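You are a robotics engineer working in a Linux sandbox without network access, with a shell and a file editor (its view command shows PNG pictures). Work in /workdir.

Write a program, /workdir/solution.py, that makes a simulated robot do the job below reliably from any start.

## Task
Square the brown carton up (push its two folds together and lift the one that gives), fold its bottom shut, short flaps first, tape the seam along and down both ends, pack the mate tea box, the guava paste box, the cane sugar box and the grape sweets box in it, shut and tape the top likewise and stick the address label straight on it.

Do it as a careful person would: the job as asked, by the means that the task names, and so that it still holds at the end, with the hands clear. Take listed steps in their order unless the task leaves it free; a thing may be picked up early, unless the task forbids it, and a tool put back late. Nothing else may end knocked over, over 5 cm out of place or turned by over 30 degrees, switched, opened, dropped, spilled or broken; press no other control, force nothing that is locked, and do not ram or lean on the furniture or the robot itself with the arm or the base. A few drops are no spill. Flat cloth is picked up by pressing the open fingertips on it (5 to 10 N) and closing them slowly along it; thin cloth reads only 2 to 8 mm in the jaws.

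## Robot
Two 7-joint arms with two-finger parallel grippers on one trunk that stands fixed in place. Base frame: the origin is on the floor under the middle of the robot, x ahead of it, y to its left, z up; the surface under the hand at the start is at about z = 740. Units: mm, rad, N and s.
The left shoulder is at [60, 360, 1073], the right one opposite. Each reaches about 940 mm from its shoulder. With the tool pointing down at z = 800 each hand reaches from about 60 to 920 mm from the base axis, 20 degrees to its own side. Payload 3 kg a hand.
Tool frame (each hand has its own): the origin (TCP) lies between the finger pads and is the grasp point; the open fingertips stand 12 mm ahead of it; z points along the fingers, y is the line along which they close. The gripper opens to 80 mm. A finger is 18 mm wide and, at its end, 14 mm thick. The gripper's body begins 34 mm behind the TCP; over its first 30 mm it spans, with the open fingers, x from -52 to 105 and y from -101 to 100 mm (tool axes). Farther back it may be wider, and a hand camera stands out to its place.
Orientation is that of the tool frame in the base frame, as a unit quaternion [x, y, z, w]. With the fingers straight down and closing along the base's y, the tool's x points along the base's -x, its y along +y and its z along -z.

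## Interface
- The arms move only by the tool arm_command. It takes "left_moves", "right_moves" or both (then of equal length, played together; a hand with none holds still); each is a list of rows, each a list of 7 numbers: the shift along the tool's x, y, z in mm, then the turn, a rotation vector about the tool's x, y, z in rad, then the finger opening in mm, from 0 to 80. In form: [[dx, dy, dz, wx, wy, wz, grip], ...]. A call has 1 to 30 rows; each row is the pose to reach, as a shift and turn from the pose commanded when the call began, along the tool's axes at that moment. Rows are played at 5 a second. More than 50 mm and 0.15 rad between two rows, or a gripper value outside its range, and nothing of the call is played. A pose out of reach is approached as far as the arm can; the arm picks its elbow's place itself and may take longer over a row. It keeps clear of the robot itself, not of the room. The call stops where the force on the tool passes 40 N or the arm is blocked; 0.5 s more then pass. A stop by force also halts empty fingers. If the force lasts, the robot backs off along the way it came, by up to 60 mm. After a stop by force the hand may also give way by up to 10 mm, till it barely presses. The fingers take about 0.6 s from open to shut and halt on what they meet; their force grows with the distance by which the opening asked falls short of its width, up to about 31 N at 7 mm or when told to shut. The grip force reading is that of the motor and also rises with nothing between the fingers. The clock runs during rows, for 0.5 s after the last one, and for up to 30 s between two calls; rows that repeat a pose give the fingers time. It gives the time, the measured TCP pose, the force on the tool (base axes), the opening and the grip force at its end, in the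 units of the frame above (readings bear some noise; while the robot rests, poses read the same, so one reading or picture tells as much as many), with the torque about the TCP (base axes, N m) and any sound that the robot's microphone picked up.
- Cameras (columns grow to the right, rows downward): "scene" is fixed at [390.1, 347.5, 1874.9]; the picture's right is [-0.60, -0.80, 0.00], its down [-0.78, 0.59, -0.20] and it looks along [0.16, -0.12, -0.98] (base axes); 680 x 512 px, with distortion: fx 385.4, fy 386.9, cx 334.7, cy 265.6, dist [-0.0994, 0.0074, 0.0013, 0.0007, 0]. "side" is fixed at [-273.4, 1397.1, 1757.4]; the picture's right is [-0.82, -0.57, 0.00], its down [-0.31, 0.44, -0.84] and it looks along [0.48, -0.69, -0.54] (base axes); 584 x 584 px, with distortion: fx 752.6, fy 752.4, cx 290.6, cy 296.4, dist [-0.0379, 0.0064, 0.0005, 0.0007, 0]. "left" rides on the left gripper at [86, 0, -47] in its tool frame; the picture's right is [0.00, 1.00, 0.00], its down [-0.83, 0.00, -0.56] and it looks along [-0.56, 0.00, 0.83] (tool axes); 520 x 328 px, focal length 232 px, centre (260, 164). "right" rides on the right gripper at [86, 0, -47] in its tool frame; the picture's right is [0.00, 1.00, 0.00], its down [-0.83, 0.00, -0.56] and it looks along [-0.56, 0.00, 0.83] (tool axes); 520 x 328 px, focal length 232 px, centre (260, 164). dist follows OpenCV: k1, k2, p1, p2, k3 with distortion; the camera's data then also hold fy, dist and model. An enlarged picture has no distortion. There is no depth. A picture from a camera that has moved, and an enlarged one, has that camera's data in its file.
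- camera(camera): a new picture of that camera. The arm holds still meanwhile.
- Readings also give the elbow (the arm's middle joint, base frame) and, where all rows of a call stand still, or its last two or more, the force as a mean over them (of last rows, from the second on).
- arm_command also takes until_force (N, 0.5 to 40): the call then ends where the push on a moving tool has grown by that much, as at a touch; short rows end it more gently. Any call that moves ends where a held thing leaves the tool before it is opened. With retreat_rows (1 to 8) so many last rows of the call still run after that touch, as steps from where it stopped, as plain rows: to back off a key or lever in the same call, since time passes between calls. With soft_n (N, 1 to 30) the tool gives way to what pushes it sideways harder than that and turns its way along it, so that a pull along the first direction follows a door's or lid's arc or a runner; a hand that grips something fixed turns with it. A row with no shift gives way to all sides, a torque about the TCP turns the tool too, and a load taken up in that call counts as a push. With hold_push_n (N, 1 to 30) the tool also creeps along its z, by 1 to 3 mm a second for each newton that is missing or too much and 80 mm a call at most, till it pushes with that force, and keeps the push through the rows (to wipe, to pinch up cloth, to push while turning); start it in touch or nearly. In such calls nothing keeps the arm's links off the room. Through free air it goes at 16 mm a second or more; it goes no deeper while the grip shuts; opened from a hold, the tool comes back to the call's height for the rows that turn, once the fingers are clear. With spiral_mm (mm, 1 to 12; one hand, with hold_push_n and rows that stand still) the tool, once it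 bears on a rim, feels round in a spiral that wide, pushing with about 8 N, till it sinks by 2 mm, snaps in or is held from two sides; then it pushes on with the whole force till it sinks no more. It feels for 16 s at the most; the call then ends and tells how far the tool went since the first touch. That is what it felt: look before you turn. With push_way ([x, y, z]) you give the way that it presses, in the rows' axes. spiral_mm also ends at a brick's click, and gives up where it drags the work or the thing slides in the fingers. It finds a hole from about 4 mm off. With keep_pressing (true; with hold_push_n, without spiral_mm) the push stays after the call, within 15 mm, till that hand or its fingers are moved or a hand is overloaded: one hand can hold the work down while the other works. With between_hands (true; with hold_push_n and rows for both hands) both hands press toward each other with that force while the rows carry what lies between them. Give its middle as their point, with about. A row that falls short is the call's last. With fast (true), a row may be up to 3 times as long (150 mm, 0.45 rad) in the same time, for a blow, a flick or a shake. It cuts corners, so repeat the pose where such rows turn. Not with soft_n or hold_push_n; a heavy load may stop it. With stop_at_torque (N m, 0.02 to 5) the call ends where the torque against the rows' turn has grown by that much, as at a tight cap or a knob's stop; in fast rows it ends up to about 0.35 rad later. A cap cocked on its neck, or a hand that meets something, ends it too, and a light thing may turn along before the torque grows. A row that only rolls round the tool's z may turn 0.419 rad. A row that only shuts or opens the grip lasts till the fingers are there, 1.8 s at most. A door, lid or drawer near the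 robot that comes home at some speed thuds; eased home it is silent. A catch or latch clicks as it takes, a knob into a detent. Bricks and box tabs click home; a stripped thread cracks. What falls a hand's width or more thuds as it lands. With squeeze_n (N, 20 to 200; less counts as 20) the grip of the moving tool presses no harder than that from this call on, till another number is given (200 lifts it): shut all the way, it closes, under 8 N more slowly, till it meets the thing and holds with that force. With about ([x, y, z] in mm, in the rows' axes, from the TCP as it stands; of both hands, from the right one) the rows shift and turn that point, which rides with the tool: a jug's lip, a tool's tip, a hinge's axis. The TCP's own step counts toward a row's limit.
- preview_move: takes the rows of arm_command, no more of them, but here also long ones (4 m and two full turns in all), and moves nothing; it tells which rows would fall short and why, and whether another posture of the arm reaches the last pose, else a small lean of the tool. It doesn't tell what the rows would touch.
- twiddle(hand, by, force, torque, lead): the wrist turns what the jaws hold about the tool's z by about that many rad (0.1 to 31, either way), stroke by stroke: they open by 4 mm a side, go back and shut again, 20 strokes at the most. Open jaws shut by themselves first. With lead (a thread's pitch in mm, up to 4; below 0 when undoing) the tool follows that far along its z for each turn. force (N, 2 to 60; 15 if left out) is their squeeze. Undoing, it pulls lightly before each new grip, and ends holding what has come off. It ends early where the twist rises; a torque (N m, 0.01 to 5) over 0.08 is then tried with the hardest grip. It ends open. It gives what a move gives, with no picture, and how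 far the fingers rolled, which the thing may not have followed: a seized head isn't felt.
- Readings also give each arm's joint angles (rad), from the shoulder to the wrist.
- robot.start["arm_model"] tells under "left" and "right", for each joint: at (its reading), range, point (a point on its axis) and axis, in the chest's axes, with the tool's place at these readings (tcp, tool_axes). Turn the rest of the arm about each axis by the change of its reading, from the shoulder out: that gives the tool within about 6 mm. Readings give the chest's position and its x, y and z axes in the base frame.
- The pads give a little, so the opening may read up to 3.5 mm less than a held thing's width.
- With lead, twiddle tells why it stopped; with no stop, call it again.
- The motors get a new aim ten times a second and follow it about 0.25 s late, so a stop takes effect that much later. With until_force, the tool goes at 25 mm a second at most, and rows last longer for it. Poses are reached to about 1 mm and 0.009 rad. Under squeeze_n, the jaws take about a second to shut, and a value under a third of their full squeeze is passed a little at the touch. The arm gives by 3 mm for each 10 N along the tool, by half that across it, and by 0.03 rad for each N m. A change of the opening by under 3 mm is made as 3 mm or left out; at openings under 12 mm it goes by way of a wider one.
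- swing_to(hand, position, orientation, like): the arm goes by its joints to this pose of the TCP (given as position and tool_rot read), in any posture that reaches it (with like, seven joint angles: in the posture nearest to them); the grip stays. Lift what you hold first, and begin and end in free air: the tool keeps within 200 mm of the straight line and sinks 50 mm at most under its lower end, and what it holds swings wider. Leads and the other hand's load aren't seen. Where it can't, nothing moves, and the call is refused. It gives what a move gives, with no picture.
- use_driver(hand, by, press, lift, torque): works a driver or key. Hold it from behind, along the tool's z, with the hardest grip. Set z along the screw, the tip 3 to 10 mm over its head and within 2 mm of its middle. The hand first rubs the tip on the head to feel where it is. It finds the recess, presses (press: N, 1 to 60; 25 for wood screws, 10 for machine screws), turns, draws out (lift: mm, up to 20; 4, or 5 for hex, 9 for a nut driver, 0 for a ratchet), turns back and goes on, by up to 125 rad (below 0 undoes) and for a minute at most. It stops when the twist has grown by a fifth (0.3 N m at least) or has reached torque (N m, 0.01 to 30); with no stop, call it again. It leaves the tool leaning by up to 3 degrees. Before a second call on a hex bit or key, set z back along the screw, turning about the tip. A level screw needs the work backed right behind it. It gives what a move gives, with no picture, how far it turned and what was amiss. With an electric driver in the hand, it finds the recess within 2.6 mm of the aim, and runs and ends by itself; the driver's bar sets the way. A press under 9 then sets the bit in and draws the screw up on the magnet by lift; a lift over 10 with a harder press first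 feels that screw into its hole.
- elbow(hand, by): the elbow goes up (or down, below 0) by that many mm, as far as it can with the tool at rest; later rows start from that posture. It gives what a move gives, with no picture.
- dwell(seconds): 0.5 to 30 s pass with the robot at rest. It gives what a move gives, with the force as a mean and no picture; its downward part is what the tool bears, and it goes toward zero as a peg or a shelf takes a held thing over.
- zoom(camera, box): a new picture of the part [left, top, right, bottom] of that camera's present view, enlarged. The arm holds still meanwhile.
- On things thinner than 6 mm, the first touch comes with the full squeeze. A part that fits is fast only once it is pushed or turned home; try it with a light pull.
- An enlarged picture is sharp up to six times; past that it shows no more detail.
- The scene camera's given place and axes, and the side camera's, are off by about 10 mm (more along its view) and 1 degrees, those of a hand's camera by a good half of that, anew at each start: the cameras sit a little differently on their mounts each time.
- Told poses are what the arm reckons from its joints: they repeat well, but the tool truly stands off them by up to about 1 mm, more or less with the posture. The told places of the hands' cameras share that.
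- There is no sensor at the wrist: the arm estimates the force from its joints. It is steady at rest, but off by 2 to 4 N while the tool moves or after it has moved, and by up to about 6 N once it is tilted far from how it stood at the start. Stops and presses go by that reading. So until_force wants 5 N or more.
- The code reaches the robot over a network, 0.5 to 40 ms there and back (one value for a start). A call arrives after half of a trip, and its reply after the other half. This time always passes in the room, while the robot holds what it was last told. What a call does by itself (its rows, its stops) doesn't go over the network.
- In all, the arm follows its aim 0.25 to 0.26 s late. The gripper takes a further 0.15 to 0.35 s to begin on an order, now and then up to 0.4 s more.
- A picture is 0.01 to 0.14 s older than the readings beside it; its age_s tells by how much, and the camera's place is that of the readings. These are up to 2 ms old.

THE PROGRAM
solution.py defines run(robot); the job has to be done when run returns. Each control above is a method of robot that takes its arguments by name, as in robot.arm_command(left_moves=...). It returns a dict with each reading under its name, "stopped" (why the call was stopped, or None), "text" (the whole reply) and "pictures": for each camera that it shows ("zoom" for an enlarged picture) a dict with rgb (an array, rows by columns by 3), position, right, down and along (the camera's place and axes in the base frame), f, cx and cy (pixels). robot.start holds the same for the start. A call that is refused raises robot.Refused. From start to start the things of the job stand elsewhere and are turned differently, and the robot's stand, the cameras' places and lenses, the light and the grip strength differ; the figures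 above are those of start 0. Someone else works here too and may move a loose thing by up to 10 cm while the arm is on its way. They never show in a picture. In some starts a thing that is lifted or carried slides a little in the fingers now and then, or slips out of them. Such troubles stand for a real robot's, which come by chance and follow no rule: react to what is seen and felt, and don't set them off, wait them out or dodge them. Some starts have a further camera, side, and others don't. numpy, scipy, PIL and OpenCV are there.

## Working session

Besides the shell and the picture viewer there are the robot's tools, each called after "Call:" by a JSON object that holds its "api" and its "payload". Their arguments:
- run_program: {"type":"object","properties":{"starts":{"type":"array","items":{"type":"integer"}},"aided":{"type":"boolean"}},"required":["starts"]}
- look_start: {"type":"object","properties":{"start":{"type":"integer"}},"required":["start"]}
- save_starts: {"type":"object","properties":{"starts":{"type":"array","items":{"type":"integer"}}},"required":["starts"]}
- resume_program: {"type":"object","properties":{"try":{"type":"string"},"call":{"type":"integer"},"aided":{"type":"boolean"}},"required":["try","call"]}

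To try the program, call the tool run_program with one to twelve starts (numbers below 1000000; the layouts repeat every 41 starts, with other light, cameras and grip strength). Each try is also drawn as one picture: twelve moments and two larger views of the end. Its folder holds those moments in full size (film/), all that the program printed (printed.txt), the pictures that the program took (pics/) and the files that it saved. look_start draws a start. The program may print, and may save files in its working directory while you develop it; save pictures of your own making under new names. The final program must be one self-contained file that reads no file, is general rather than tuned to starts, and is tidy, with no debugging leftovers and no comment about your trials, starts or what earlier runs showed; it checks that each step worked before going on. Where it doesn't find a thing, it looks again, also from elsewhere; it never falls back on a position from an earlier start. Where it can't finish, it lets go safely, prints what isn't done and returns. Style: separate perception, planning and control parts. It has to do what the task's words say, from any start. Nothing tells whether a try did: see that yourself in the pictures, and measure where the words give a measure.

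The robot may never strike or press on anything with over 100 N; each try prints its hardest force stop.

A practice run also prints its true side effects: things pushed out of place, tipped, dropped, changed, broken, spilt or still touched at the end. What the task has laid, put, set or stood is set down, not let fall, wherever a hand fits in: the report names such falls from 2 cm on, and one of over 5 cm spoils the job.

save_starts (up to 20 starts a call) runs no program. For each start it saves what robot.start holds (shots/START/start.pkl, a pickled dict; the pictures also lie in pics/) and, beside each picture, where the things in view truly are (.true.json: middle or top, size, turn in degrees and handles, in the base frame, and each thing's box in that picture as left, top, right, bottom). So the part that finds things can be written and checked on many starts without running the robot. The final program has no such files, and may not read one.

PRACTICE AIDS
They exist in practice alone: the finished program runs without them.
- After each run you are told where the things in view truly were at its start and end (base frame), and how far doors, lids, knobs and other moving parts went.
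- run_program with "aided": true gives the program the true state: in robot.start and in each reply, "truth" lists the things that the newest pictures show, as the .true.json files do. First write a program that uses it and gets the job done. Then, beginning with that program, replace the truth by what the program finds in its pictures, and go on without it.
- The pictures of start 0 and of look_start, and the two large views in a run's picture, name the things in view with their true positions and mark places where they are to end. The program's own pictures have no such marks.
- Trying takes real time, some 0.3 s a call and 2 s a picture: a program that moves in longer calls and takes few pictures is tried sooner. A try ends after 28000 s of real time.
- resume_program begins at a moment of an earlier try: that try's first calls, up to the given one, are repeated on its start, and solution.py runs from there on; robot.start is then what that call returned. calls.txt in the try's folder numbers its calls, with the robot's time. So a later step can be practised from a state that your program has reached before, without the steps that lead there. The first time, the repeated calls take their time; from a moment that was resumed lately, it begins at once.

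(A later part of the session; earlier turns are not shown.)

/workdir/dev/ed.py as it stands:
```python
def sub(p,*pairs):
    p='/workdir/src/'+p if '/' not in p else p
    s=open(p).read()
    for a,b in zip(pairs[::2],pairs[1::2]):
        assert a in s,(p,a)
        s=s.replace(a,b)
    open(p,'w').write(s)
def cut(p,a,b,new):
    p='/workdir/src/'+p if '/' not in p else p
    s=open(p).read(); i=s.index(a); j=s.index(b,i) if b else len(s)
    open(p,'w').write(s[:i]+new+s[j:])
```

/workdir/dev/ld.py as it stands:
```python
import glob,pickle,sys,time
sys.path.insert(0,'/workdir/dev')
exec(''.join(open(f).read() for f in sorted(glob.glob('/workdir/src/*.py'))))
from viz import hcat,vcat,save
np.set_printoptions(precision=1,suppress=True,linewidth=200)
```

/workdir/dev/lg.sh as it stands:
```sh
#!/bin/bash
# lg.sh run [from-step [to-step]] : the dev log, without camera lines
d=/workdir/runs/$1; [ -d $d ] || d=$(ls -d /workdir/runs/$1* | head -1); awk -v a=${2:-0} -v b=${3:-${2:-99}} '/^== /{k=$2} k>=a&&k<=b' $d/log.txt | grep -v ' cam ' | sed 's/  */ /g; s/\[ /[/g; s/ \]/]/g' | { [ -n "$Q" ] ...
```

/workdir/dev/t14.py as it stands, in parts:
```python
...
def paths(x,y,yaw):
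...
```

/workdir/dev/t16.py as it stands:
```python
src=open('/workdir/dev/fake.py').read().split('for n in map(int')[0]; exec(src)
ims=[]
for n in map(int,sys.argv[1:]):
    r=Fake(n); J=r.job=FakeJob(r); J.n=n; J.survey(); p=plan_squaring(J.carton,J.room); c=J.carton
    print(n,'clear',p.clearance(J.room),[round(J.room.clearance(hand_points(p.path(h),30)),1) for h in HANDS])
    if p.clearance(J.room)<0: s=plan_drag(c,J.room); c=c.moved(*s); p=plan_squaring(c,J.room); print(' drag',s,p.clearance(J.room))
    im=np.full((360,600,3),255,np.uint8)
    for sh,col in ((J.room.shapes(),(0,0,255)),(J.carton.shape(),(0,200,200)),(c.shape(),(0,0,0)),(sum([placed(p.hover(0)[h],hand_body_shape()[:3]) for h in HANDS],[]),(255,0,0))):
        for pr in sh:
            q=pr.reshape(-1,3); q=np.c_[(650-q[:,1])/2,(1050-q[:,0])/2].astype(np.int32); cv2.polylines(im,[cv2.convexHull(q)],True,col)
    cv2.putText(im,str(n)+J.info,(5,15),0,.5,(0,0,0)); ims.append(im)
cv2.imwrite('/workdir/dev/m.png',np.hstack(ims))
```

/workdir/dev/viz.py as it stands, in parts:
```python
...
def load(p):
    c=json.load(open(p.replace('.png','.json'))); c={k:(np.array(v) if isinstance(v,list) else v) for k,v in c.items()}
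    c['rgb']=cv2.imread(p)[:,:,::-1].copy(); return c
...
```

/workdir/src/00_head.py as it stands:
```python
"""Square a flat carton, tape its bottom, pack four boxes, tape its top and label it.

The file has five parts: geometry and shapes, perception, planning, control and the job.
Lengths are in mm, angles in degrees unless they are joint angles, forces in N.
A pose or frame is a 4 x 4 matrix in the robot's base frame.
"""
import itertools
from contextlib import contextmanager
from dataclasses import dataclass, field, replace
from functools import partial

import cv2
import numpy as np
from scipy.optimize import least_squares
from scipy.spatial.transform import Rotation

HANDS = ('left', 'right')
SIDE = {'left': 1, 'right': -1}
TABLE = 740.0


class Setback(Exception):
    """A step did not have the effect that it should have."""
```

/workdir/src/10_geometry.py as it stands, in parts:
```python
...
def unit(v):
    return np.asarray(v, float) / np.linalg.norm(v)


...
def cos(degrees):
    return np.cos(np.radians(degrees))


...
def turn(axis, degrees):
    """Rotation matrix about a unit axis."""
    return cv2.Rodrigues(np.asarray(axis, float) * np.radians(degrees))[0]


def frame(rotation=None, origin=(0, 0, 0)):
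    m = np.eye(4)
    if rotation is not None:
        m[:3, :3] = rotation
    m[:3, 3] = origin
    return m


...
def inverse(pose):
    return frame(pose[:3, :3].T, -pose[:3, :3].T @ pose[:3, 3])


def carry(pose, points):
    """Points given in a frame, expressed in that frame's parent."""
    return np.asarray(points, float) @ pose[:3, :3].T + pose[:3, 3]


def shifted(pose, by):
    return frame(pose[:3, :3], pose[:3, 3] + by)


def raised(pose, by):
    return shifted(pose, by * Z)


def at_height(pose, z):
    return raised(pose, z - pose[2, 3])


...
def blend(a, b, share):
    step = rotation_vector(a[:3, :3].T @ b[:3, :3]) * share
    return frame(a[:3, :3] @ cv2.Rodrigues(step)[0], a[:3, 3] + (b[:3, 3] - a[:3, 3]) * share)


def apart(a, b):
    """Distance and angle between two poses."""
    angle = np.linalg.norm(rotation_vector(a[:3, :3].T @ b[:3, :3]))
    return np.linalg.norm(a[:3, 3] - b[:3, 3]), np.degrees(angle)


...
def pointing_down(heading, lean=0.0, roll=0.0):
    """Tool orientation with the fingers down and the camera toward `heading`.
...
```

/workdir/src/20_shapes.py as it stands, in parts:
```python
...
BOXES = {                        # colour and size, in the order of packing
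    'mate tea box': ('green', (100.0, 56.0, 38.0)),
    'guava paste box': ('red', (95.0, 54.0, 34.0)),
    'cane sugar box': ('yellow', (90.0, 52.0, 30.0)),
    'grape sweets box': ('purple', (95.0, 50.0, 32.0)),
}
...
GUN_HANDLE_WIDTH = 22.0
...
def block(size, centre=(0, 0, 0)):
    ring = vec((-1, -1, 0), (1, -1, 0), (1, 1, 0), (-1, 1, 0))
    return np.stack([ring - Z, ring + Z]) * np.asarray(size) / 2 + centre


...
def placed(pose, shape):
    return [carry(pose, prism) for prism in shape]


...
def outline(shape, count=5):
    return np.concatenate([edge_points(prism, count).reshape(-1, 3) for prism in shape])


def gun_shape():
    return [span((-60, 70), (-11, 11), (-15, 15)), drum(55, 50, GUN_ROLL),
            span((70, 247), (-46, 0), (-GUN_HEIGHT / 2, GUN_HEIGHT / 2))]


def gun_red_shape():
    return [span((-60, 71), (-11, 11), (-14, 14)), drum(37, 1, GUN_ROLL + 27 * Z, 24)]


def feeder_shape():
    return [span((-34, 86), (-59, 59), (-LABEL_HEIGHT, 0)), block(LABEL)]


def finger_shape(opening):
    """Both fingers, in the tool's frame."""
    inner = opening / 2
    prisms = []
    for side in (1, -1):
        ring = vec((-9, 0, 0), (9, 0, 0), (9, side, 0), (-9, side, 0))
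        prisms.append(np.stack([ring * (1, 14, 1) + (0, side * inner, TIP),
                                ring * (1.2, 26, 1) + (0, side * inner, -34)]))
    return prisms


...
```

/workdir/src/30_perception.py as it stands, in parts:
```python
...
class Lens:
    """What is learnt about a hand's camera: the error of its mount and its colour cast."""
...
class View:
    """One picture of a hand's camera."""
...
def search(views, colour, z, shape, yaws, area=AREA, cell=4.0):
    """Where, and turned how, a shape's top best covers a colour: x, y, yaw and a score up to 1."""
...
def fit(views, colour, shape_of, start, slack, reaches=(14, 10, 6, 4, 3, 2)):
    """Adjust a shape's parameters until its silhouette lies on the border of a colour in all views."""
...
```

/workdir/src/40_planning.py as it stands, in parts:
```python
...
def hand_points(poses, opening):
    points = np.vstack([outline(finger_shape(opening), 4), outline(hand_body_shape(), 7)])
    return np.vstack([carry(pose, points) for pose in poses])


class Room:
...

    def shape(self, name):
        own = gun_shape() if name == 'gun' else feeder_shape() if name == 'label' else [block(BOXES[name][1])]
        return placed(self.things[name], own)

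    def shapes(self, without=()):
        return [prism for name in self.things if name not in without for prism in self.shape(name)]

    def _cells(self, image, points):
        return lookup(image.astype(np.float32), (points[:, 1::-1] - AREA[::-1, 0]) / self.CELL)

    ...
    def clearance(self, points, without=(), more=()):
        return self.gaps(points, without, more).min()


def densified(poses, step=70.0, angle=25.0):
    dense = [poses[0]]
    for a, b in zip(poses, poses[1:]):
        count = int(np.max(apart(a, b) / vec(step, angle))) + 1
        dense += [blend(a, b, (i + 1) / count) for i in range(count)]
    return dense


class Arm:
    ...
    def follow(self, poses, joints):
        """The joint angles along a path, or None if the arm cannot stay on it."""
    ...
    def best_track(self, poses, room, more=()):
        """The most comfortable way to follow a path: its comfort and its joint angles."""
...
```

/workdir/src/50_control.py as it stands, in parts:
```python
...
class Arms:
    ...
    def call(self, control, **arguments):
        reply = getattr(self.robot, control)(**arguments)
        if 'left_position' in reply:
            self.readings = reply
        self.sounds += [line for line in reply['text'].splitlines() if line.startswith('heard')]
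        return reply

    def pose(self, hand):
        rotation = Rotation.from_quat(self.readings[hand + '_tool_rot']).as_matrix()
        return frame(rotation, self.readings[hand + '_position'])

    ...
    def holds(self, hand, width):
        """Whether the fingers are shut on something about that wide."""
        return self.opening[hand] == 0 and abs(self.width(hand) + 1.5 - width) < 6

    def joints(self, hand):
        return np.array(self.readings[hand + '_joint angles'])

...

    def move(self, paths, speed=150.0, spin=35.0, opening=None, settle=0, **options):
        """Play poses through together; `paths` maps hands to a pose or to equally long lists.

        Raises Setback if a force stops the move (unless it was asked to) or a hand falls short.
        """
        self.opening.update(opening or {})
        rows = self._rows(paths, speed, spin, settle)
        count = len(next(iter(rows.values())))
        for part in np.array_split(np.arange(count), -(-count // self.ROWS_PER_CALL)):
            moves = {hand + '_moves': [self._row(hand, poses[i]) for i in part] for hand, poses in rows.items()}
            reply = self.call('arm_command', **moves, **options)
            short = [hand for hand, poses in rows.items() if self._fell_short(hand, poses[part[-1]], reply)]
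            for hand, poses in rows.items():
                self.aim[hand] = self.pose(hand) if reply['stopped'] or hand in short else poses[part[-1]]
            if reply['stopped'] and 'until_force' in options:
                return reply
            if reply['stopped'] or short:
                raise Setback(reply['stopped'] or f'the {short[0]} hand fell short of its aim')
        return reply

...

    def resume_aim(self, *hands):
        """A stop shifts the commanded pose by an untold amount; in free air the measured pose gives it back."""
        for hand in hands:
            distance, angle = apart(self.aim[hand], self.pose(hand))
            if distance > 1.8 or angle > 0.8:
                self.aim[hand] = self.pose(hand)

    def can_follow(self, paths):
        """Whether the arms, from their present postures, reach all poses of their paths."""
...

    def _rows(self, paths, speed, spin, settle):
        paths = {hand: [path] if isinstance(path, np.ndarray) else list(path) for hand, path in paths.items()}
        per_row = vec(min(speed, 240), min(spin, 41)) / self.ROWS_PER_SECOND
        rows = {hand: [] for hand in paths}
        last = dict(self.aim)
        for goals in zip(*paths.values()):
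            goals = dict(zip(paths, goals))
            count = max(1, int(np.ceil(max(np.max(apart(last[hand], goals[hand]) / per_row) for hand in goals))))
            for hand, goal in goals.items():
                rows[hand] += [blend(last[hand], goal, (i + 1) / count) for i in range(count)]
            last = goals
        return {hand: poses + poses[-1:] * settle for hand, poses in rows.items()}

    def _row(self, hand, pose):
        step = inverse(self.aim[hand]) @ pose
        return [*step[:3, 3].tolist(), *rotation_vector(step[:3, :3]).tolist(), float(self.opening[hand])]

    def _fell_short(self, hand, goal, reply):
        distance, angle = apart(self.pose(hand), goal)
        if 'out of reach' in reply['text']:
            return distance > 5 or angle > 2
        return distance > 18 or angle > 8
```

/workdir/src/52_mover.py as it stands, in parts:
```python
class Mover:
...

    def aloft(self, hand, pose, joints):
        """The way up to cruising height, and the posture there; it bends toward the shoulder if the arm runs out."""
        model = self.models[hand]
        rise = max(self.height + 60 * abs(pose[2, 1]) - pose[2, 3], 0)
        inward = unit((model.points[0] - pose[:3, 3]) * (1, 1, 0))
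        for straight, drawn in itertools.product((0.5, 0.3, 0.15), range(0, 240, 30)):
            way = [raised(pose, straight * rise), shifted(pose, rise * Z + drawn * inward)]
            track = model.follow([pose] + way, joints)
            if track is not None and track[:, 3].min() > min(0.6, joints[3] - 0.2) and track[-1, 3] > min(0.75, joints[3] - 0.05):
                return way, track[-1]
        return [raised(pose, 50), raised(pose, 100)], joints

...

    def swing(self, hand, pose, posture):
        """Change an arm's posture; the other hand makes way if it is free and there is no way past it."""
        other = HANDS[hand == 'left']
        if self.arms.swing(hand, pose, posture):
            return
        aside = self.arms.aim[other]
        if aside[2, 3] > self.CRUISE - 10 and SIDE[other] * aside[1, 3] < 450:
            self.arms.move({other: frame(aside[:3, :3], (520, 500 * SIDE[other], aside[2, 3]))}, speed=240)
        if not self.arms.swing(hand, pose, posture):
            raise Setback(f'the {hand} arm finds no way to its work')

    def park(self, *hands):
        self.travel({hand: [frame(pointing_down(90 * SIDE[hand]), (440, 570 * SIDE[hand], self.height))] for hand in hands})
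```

```bash
cd /workdir; cp -r src dev/src_060; cat > /tmp/e1.py <<'E'
exec(open('dev/ed.py').read())
sub('00_head.py','import itertools\n','import itertools\nimport re\n')
cut('50_control.py','    def move(self','    def resume_aim','''    def move(self, paths, speed=150.0, spin=35.0, opening=None, settle=0, ease=False, knocks=0, **options):
        """Play poses through together; `paths` maps hands to a pose or to equally long lists.

        Returns whether a touch that was asked for has ended the move. After so many `knocks` the move
        goes on at half its speed; any other stop is a setback, and so is a hand that falls short.
        """
        self.opening.update(opening or {})
        rows = self._rows(paths, speed, spin, settle, ease)
        count = len(next(iter(rows.values())))
        for part in np.array_split(np.arange(count), -(-count // self.ROWS_PER_CALL)):
            moves = {hand + '_moves': [self._row(hand, poses[i]) for i in part] for hand, poses in rows.items()}
            reply = self.call('arm_command', **moves, **options)
            stopped = reply['stopped'] or ''
            short = [hand for hand, poses in rows.items() if self._fell_short(hand, poses[part[-1]], reply)]
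            for hand, poses in rows.items():
                self.aim[hand] = self.pose(hand) if stopped or hand in short else poses[part[-1]]
            if stopped and 'until_force' in options and 'left the tool' not in stopped:
                return True
            if knocks and 'passed its limit' in stopped:
                row = re.search(r'row (\\d+)', stopped)
                rest = {hand: poses[part[int(row[1]) - 1 if row else -1]:] for hand, poses in rows.items()}
                return self.move(rest, speed / 2, spin / 2, knocks=knocks - 1, **options)
            if stopped or short:
                raise Setback(stopped or f'the {short[0]} hand fell short of its aim')
        return False

    def work(self, paths, speed=40.0, **options):
        """Move in touch with the carton, where an edge that slips past a finger may give a knock."""
        return self.move(paths, speed, knocks=2, **options)

    def grip(self, openings, settle=3, **options):
        """Move the fingers alone."""
        self.work({hand: self.aim[hand] for hand in openings}, opening=openings, settle=settle, **options)

''')
sub('50_control.py','def _rows(self, paths, speed, spin, settle):','def _rows(self, paths, speed, spin, settle, ease):',
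'''            for hand, goal in goals.items():
                rows[hand] += [blend(last[hand], goal, (i + 1) / count) for i in range(count)]
''','''            shares = (1 - cos(np.linspace(0, 180, count + 3))) / 2 if ease else np.linspace(0, 1, count + 1)
            for hand, goal in goals.items():
                rows[hand] += [blend(last[hand], goal, share) for share in shares[1:]]
''',
'''        self.sounds += [line for line in reply['text'].splitlines() if line.startswith('heard')]
''','''        self.sounds += [line for line in reply['text'].splitlines() if line.startswith('heard')]
''')
cut('52_mover.py','    def aloft','    def swing','''    def go(self, paths, opening=None):
        """Move through free air: briskly, but gently with the tape gun, which sags in the fingers if jerked."""
        arms = self.arms
        if any(arms.holds(hand, GUN_HANDLE_WIDTH) for hand in paths):
            for stage in zip(*paths.values()):
                arms.move(dict(zip(paths, stage)), 130, 25, ease=True)
        elif opening or any(max(apart(arms.aim[hand], pose)) > 1 for hand in paths for pose in paths[hand]):
            arms.move(paths, 240, 41, opening, settle=1)

    def aloft(self, hand, pose, joints):
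        """The way up to cruising height and the posture there; it bends toward the shoulder if the arm runs out."""
        model = self.models[hand]
        rise = max(self.height + 60 * abs(pose[2, 1]) - pose[2, 3], 0)
        inward = unit((model.points[0] - pose[:3, 3]) * (1, 1, 0))
        for straight, drawn in itertools.product((0.5, 0.3, 0.15), range(0, 240, 30)):
            way = [raised(pose, straight * rise), shifted(pose, rise * Z + drawn * inward)]
            track = model.follow([pose] + way, joints)
            if (track is not None and track[:, 3].min() > min(0.6, joints[3] - 0.2)
                    and track[-1, 3] > min(0.75, joints[3] - 0.05)):
                return way, track[-1]
        return [raised(pose, 50), raised(pose, 100)], joints

    def rise(self, *hands):
        self.go({hand: self.aloft(hand, self.arms.aim[hand], self.arms.joints(hand))[0] for hand in hands})
        self.arms.resume_aim(*hands)

    def travel(self, paths, opening=None, more=()):
        """Bring hands to the first poses of their paths, in postures that can follow those paths."""
        self.rise(*paths)
        highs, descents = {}, {}
        for hand, path in paths.items():
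            model = self.models[hand]
            comfort, track = model.best_track(path, self.room, more)
            if track is None:
                raise Setback(f"the work is out of the {hand} arm's reach")
            (via, high), posture = self.aloft(hand, path[0], track[0])
            if not self.leads_to(hand, [high], [via] + path, comfort - 0.15, more):
                self.swing(hand, high, posture)
            highs[hand], descents[hand] = [high], [via, path[0]]
        self.go(highs, opening)
        self.go(descents)

    def leads_to(self, hand, way, path, comfort, more):
        """Whether an arm, as it stands, can go a way and then follow a path with that much comfort."""
        model = self.models[hand]
        across = model.follow([self.arms.aim[hand]] + way, self.arms.joints(hand))
        return (model.comfort(across, self.room) > min(0.2, comfort)
                and model.comfort(model.follow(way[-1:] + path, across[-1]), self.room, more) > comfort
                and self.arms.can_follow({hand: way + path}))

    def bring(self, hand, name, in_hand, path, more):
        """Carry a thing to the first pose of a path, no higher than need be."""
        start = self.arms.aim[hand]
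        points = np.vstack([carry(in_hand, outline(own_shape(name))), hand_points([np.eye(4)], 50)])
        for height in max(start[2, 3], path[0][2, 3]) + np.arange(0, 300, 25):
            way = [at_height(start, height), at_height(path[0], height)]
            swept = np.vstack([carry(pose, points) for pose in densified(way, 20, 8)])
            if self.room.clearance(swept, [name], more) > 15:
                break
        comfort, _ = self.models[hand].best_track(path, self.room, more)
        if self.leads_to(hand, way, path, min(comfort - 0.15, 0.2), more):
            self.go({hand: way + path[:1]})
        else:
            self.travel({hand: path}, more=more)

    def retreat(self, hand, path):
        """Go back to the start of a path from wherever on it the hand is."""
        nearest = np.argmin([sum(apart(self.arms.aim[hand], pose)) for pose in path])
        self.arms.work({hand: path[nearest::-1]})

    def part(self):
        """Draw the hands apart."""
        aim = self.arms.aim
        line = 35 * unit((aim['left'] - aim['right'])[:3, 3] * (1, 1, 0))
        self.arms.work({hand: shifted(aim[hand], SIDE[hand] * line) for hand in HANDS})

''')
sub('52_mover.py','''        self.travel({hand: [frame(pointing_down(90 * SIDE[hand]), (440, 570 * SIDE[hand], self.height))] for hand in hands})''',
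'''        self.travel({hand: [frame(pointing_down(90 * SIDE[hand]), (440, 570 * SIDE[hand], self.height))]
                     for hand in hands})''')
sub('20_shapes.py','''def finger_shape(''','''def own_shape(name):
    """The shape of a loose thing in its own frame."""
    return gun_shape() if name == 'gun' else feeder_shape() if name == 'label' else [block(BOXES[name][1])]


def finger_shape(''')
cut('40_planning.py','    def shape(self, name)','    def _cells','''    def shapes(self, without=()):
        return [prism for name, pose in self.things.items() if name not in without
                for prism in placed(pose, own_shape(name))]

''')
E
python3 /tmp/e1.py; grep -n "room.shape(" src/*.py dev/fake.py dev/t16.py
```

```text
(no output)
```

```bash
cd /workdir; for s in 060_start1/ 060_start36/ 059_start0; do for k in 4 13; do echo "$s $k: $(dev/lg.sh $s $k $k | grep 'tape/lay_tape' | sed 's/.*R\[\([^]]*\)\] F\(\[[^]]*\]\).*rb=[0-9]*/\2/; s/[lr][tb]=[0-9]*//g; s/heard: //; s/  */ /g' | tr '\n' ' ')"; done; done
cat > dev/t21.py <<'E'
exec(open('/workdir/dev/ld.py').read())
import zlib,json
from PIL import Image
S=pickle.loads(zlib.decompress(pickle.load(open('/workdir/runs/060_start6/states.pkl','rb'))[4]))
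GG=frame(pointing_down(180),(55,0,2))
for k in (140,146):
    j=json.load(open(f'/workdir/runs/061_start6/pics/{k}_right.json')); j['rgb']=np.array(Image.open(f'/workdir/runs/061_start6/pics/{k}_right.png').convert('RGB'))
    cam=frame(np.c_[j['right'],j['down'],j['along']],j['position']); mount=frame(np.c_[(0,1,0),unit((-.83,0,-.56)),unit((-.56,0,.83))],(86,0,-47)); tool=cam@inverse(mount)
    v=View(j,tool,22,Lens(*S['lenses']['right']))
    f=fit([v],'red',lambda v:placed(tool@frame(turn(Y,v[0]),(0,v[1],v[2]))@inverse(GG),gun_red_shape()[:1]),(0,0,0),(5,2,3),(24,14,8,5,3))
    print(k,tool[:3,3],f, S['lenses']['right'][0])
E
python3 dev/t21.py
```

```text
060_start1/ 4: [0.7 2.4 -6.1]  [-0.7 -5.6 -5.1] rip [-0.4 -4.4 -7.8] rip [0.1 1.7 -5.7]  [0.7 -0.2 10.7] rip [0.1 0.4 7.9] rip [-0.2 1. 10.1] rip, rip [0. 1.5 7.] rip, rip [0.4 1.9 -2.8]  [-0.7 2.5 -6.]  [-0.6 12.2 -5.2] rip [-1. 10.3 -6.8] rip [-0.5 2.4 -6.]  [-0.4 2.8 -6.1] snap 
060_start1/ 13: [-0.8 3.1 -7.3]  [-0.5 -3.6 -6.] rip, snap, rip [0.2 -3. -8.] snap, rip [-0.2 3.3 -5.8]  [-0.6 0.7 14.9] rip [-1. 0.8 9.1] rip [0.6 1.3 11.5] rip, rip [0.7 2.1 8.4] rip, rip [0.5 2.3 -3.1]  [-1. 3. -5.6]  [-1.4 13.3 -5.3] rip [-0.3 11.8 -7.7] rip, snap, rip [0.3 4.1 -7.6]  [-0.5 3.5 -6.9] snap 
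060_start36/ 4: [-0.3 -3.5 -2.5]  [-1.4 -8.4 -4.5] rip [-0.7 -9.9 -5.] rip [-0.9 -1.8 -7.1]  [-2.6 -2.1 5.4] rip [0. -3.2 6.4] rip [0. -3.9 5.8] rip, rip [-1.7 -2.7 6.5] rip, rip [-1.1 -2. -4.2]  [0.2 -0.8 -4.5]  [1.1 10.3 -5.] rip [-1.9 8.6 -4.8] rip [-1.6 -2.5 -5.4]  [-0.1 -2.5 -3.5] snap 
060_start36/ 13: [-0.1 -1.9 -4.6]  [1.2 -8.5 -4.6] rip [-1. -8.3 -5.2] rip [-0.7 -2.3 -6.2] rip [-2.8 -3.5 10.2] rip [-0.7 -2.9 7.4] rip [-1.6 -5.3 10.] rip, rip [-1. -3.6 7.7] rip, rip [0.8 -3.3 -3.7]  [0.4 -1.1 -4.4]  [-0.9 8.4 -4.3] rip [-2.8 6.6 -3.4] rip [0. -2.7 -5.4]  [-0.8 -2.7 -5.4] snap 
059_start0 4: 
059_start0 13: [-0.1 1.2 -3.5]  [1.4 -7.7 -3.] rip, snap, rip [-0.2 -5.5 -6.2] snap, rip [-1. 1.8 -5.8]  [-1. -1.3 11.1] rip [0. -2.5 9.7] rip [0. -1.5 10.6] rip, rip, rip [1.3 -1.4 8.7] rip, rip [-1.2 0.1 -0.9]  [2. 0.6 -6.4]  [-1.2 10.1 -4.9] rip [0. 9.8 -3.4] rip, snap, rip [-0.7 1.6 -3.3]  [-0.7 1.3 -4.4] snap 
140 [ 694.5 -267.   812.1] Fit(values=array([ 0.5, -0.7,  2.5]), support=np.float64(1.0), length=np.float64(96.0)) [ 3.3 -3.9  5.2  0.5  0.8 -0.5]
146 [ 694.1 -266.4 1071.9] Fit(values=array([0., 0., 0.]), support=np.float64(0.0), length=np.float64(0.0)) [ 3.3 -3.9  5.2  0.5  0.8 -0.5]
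```

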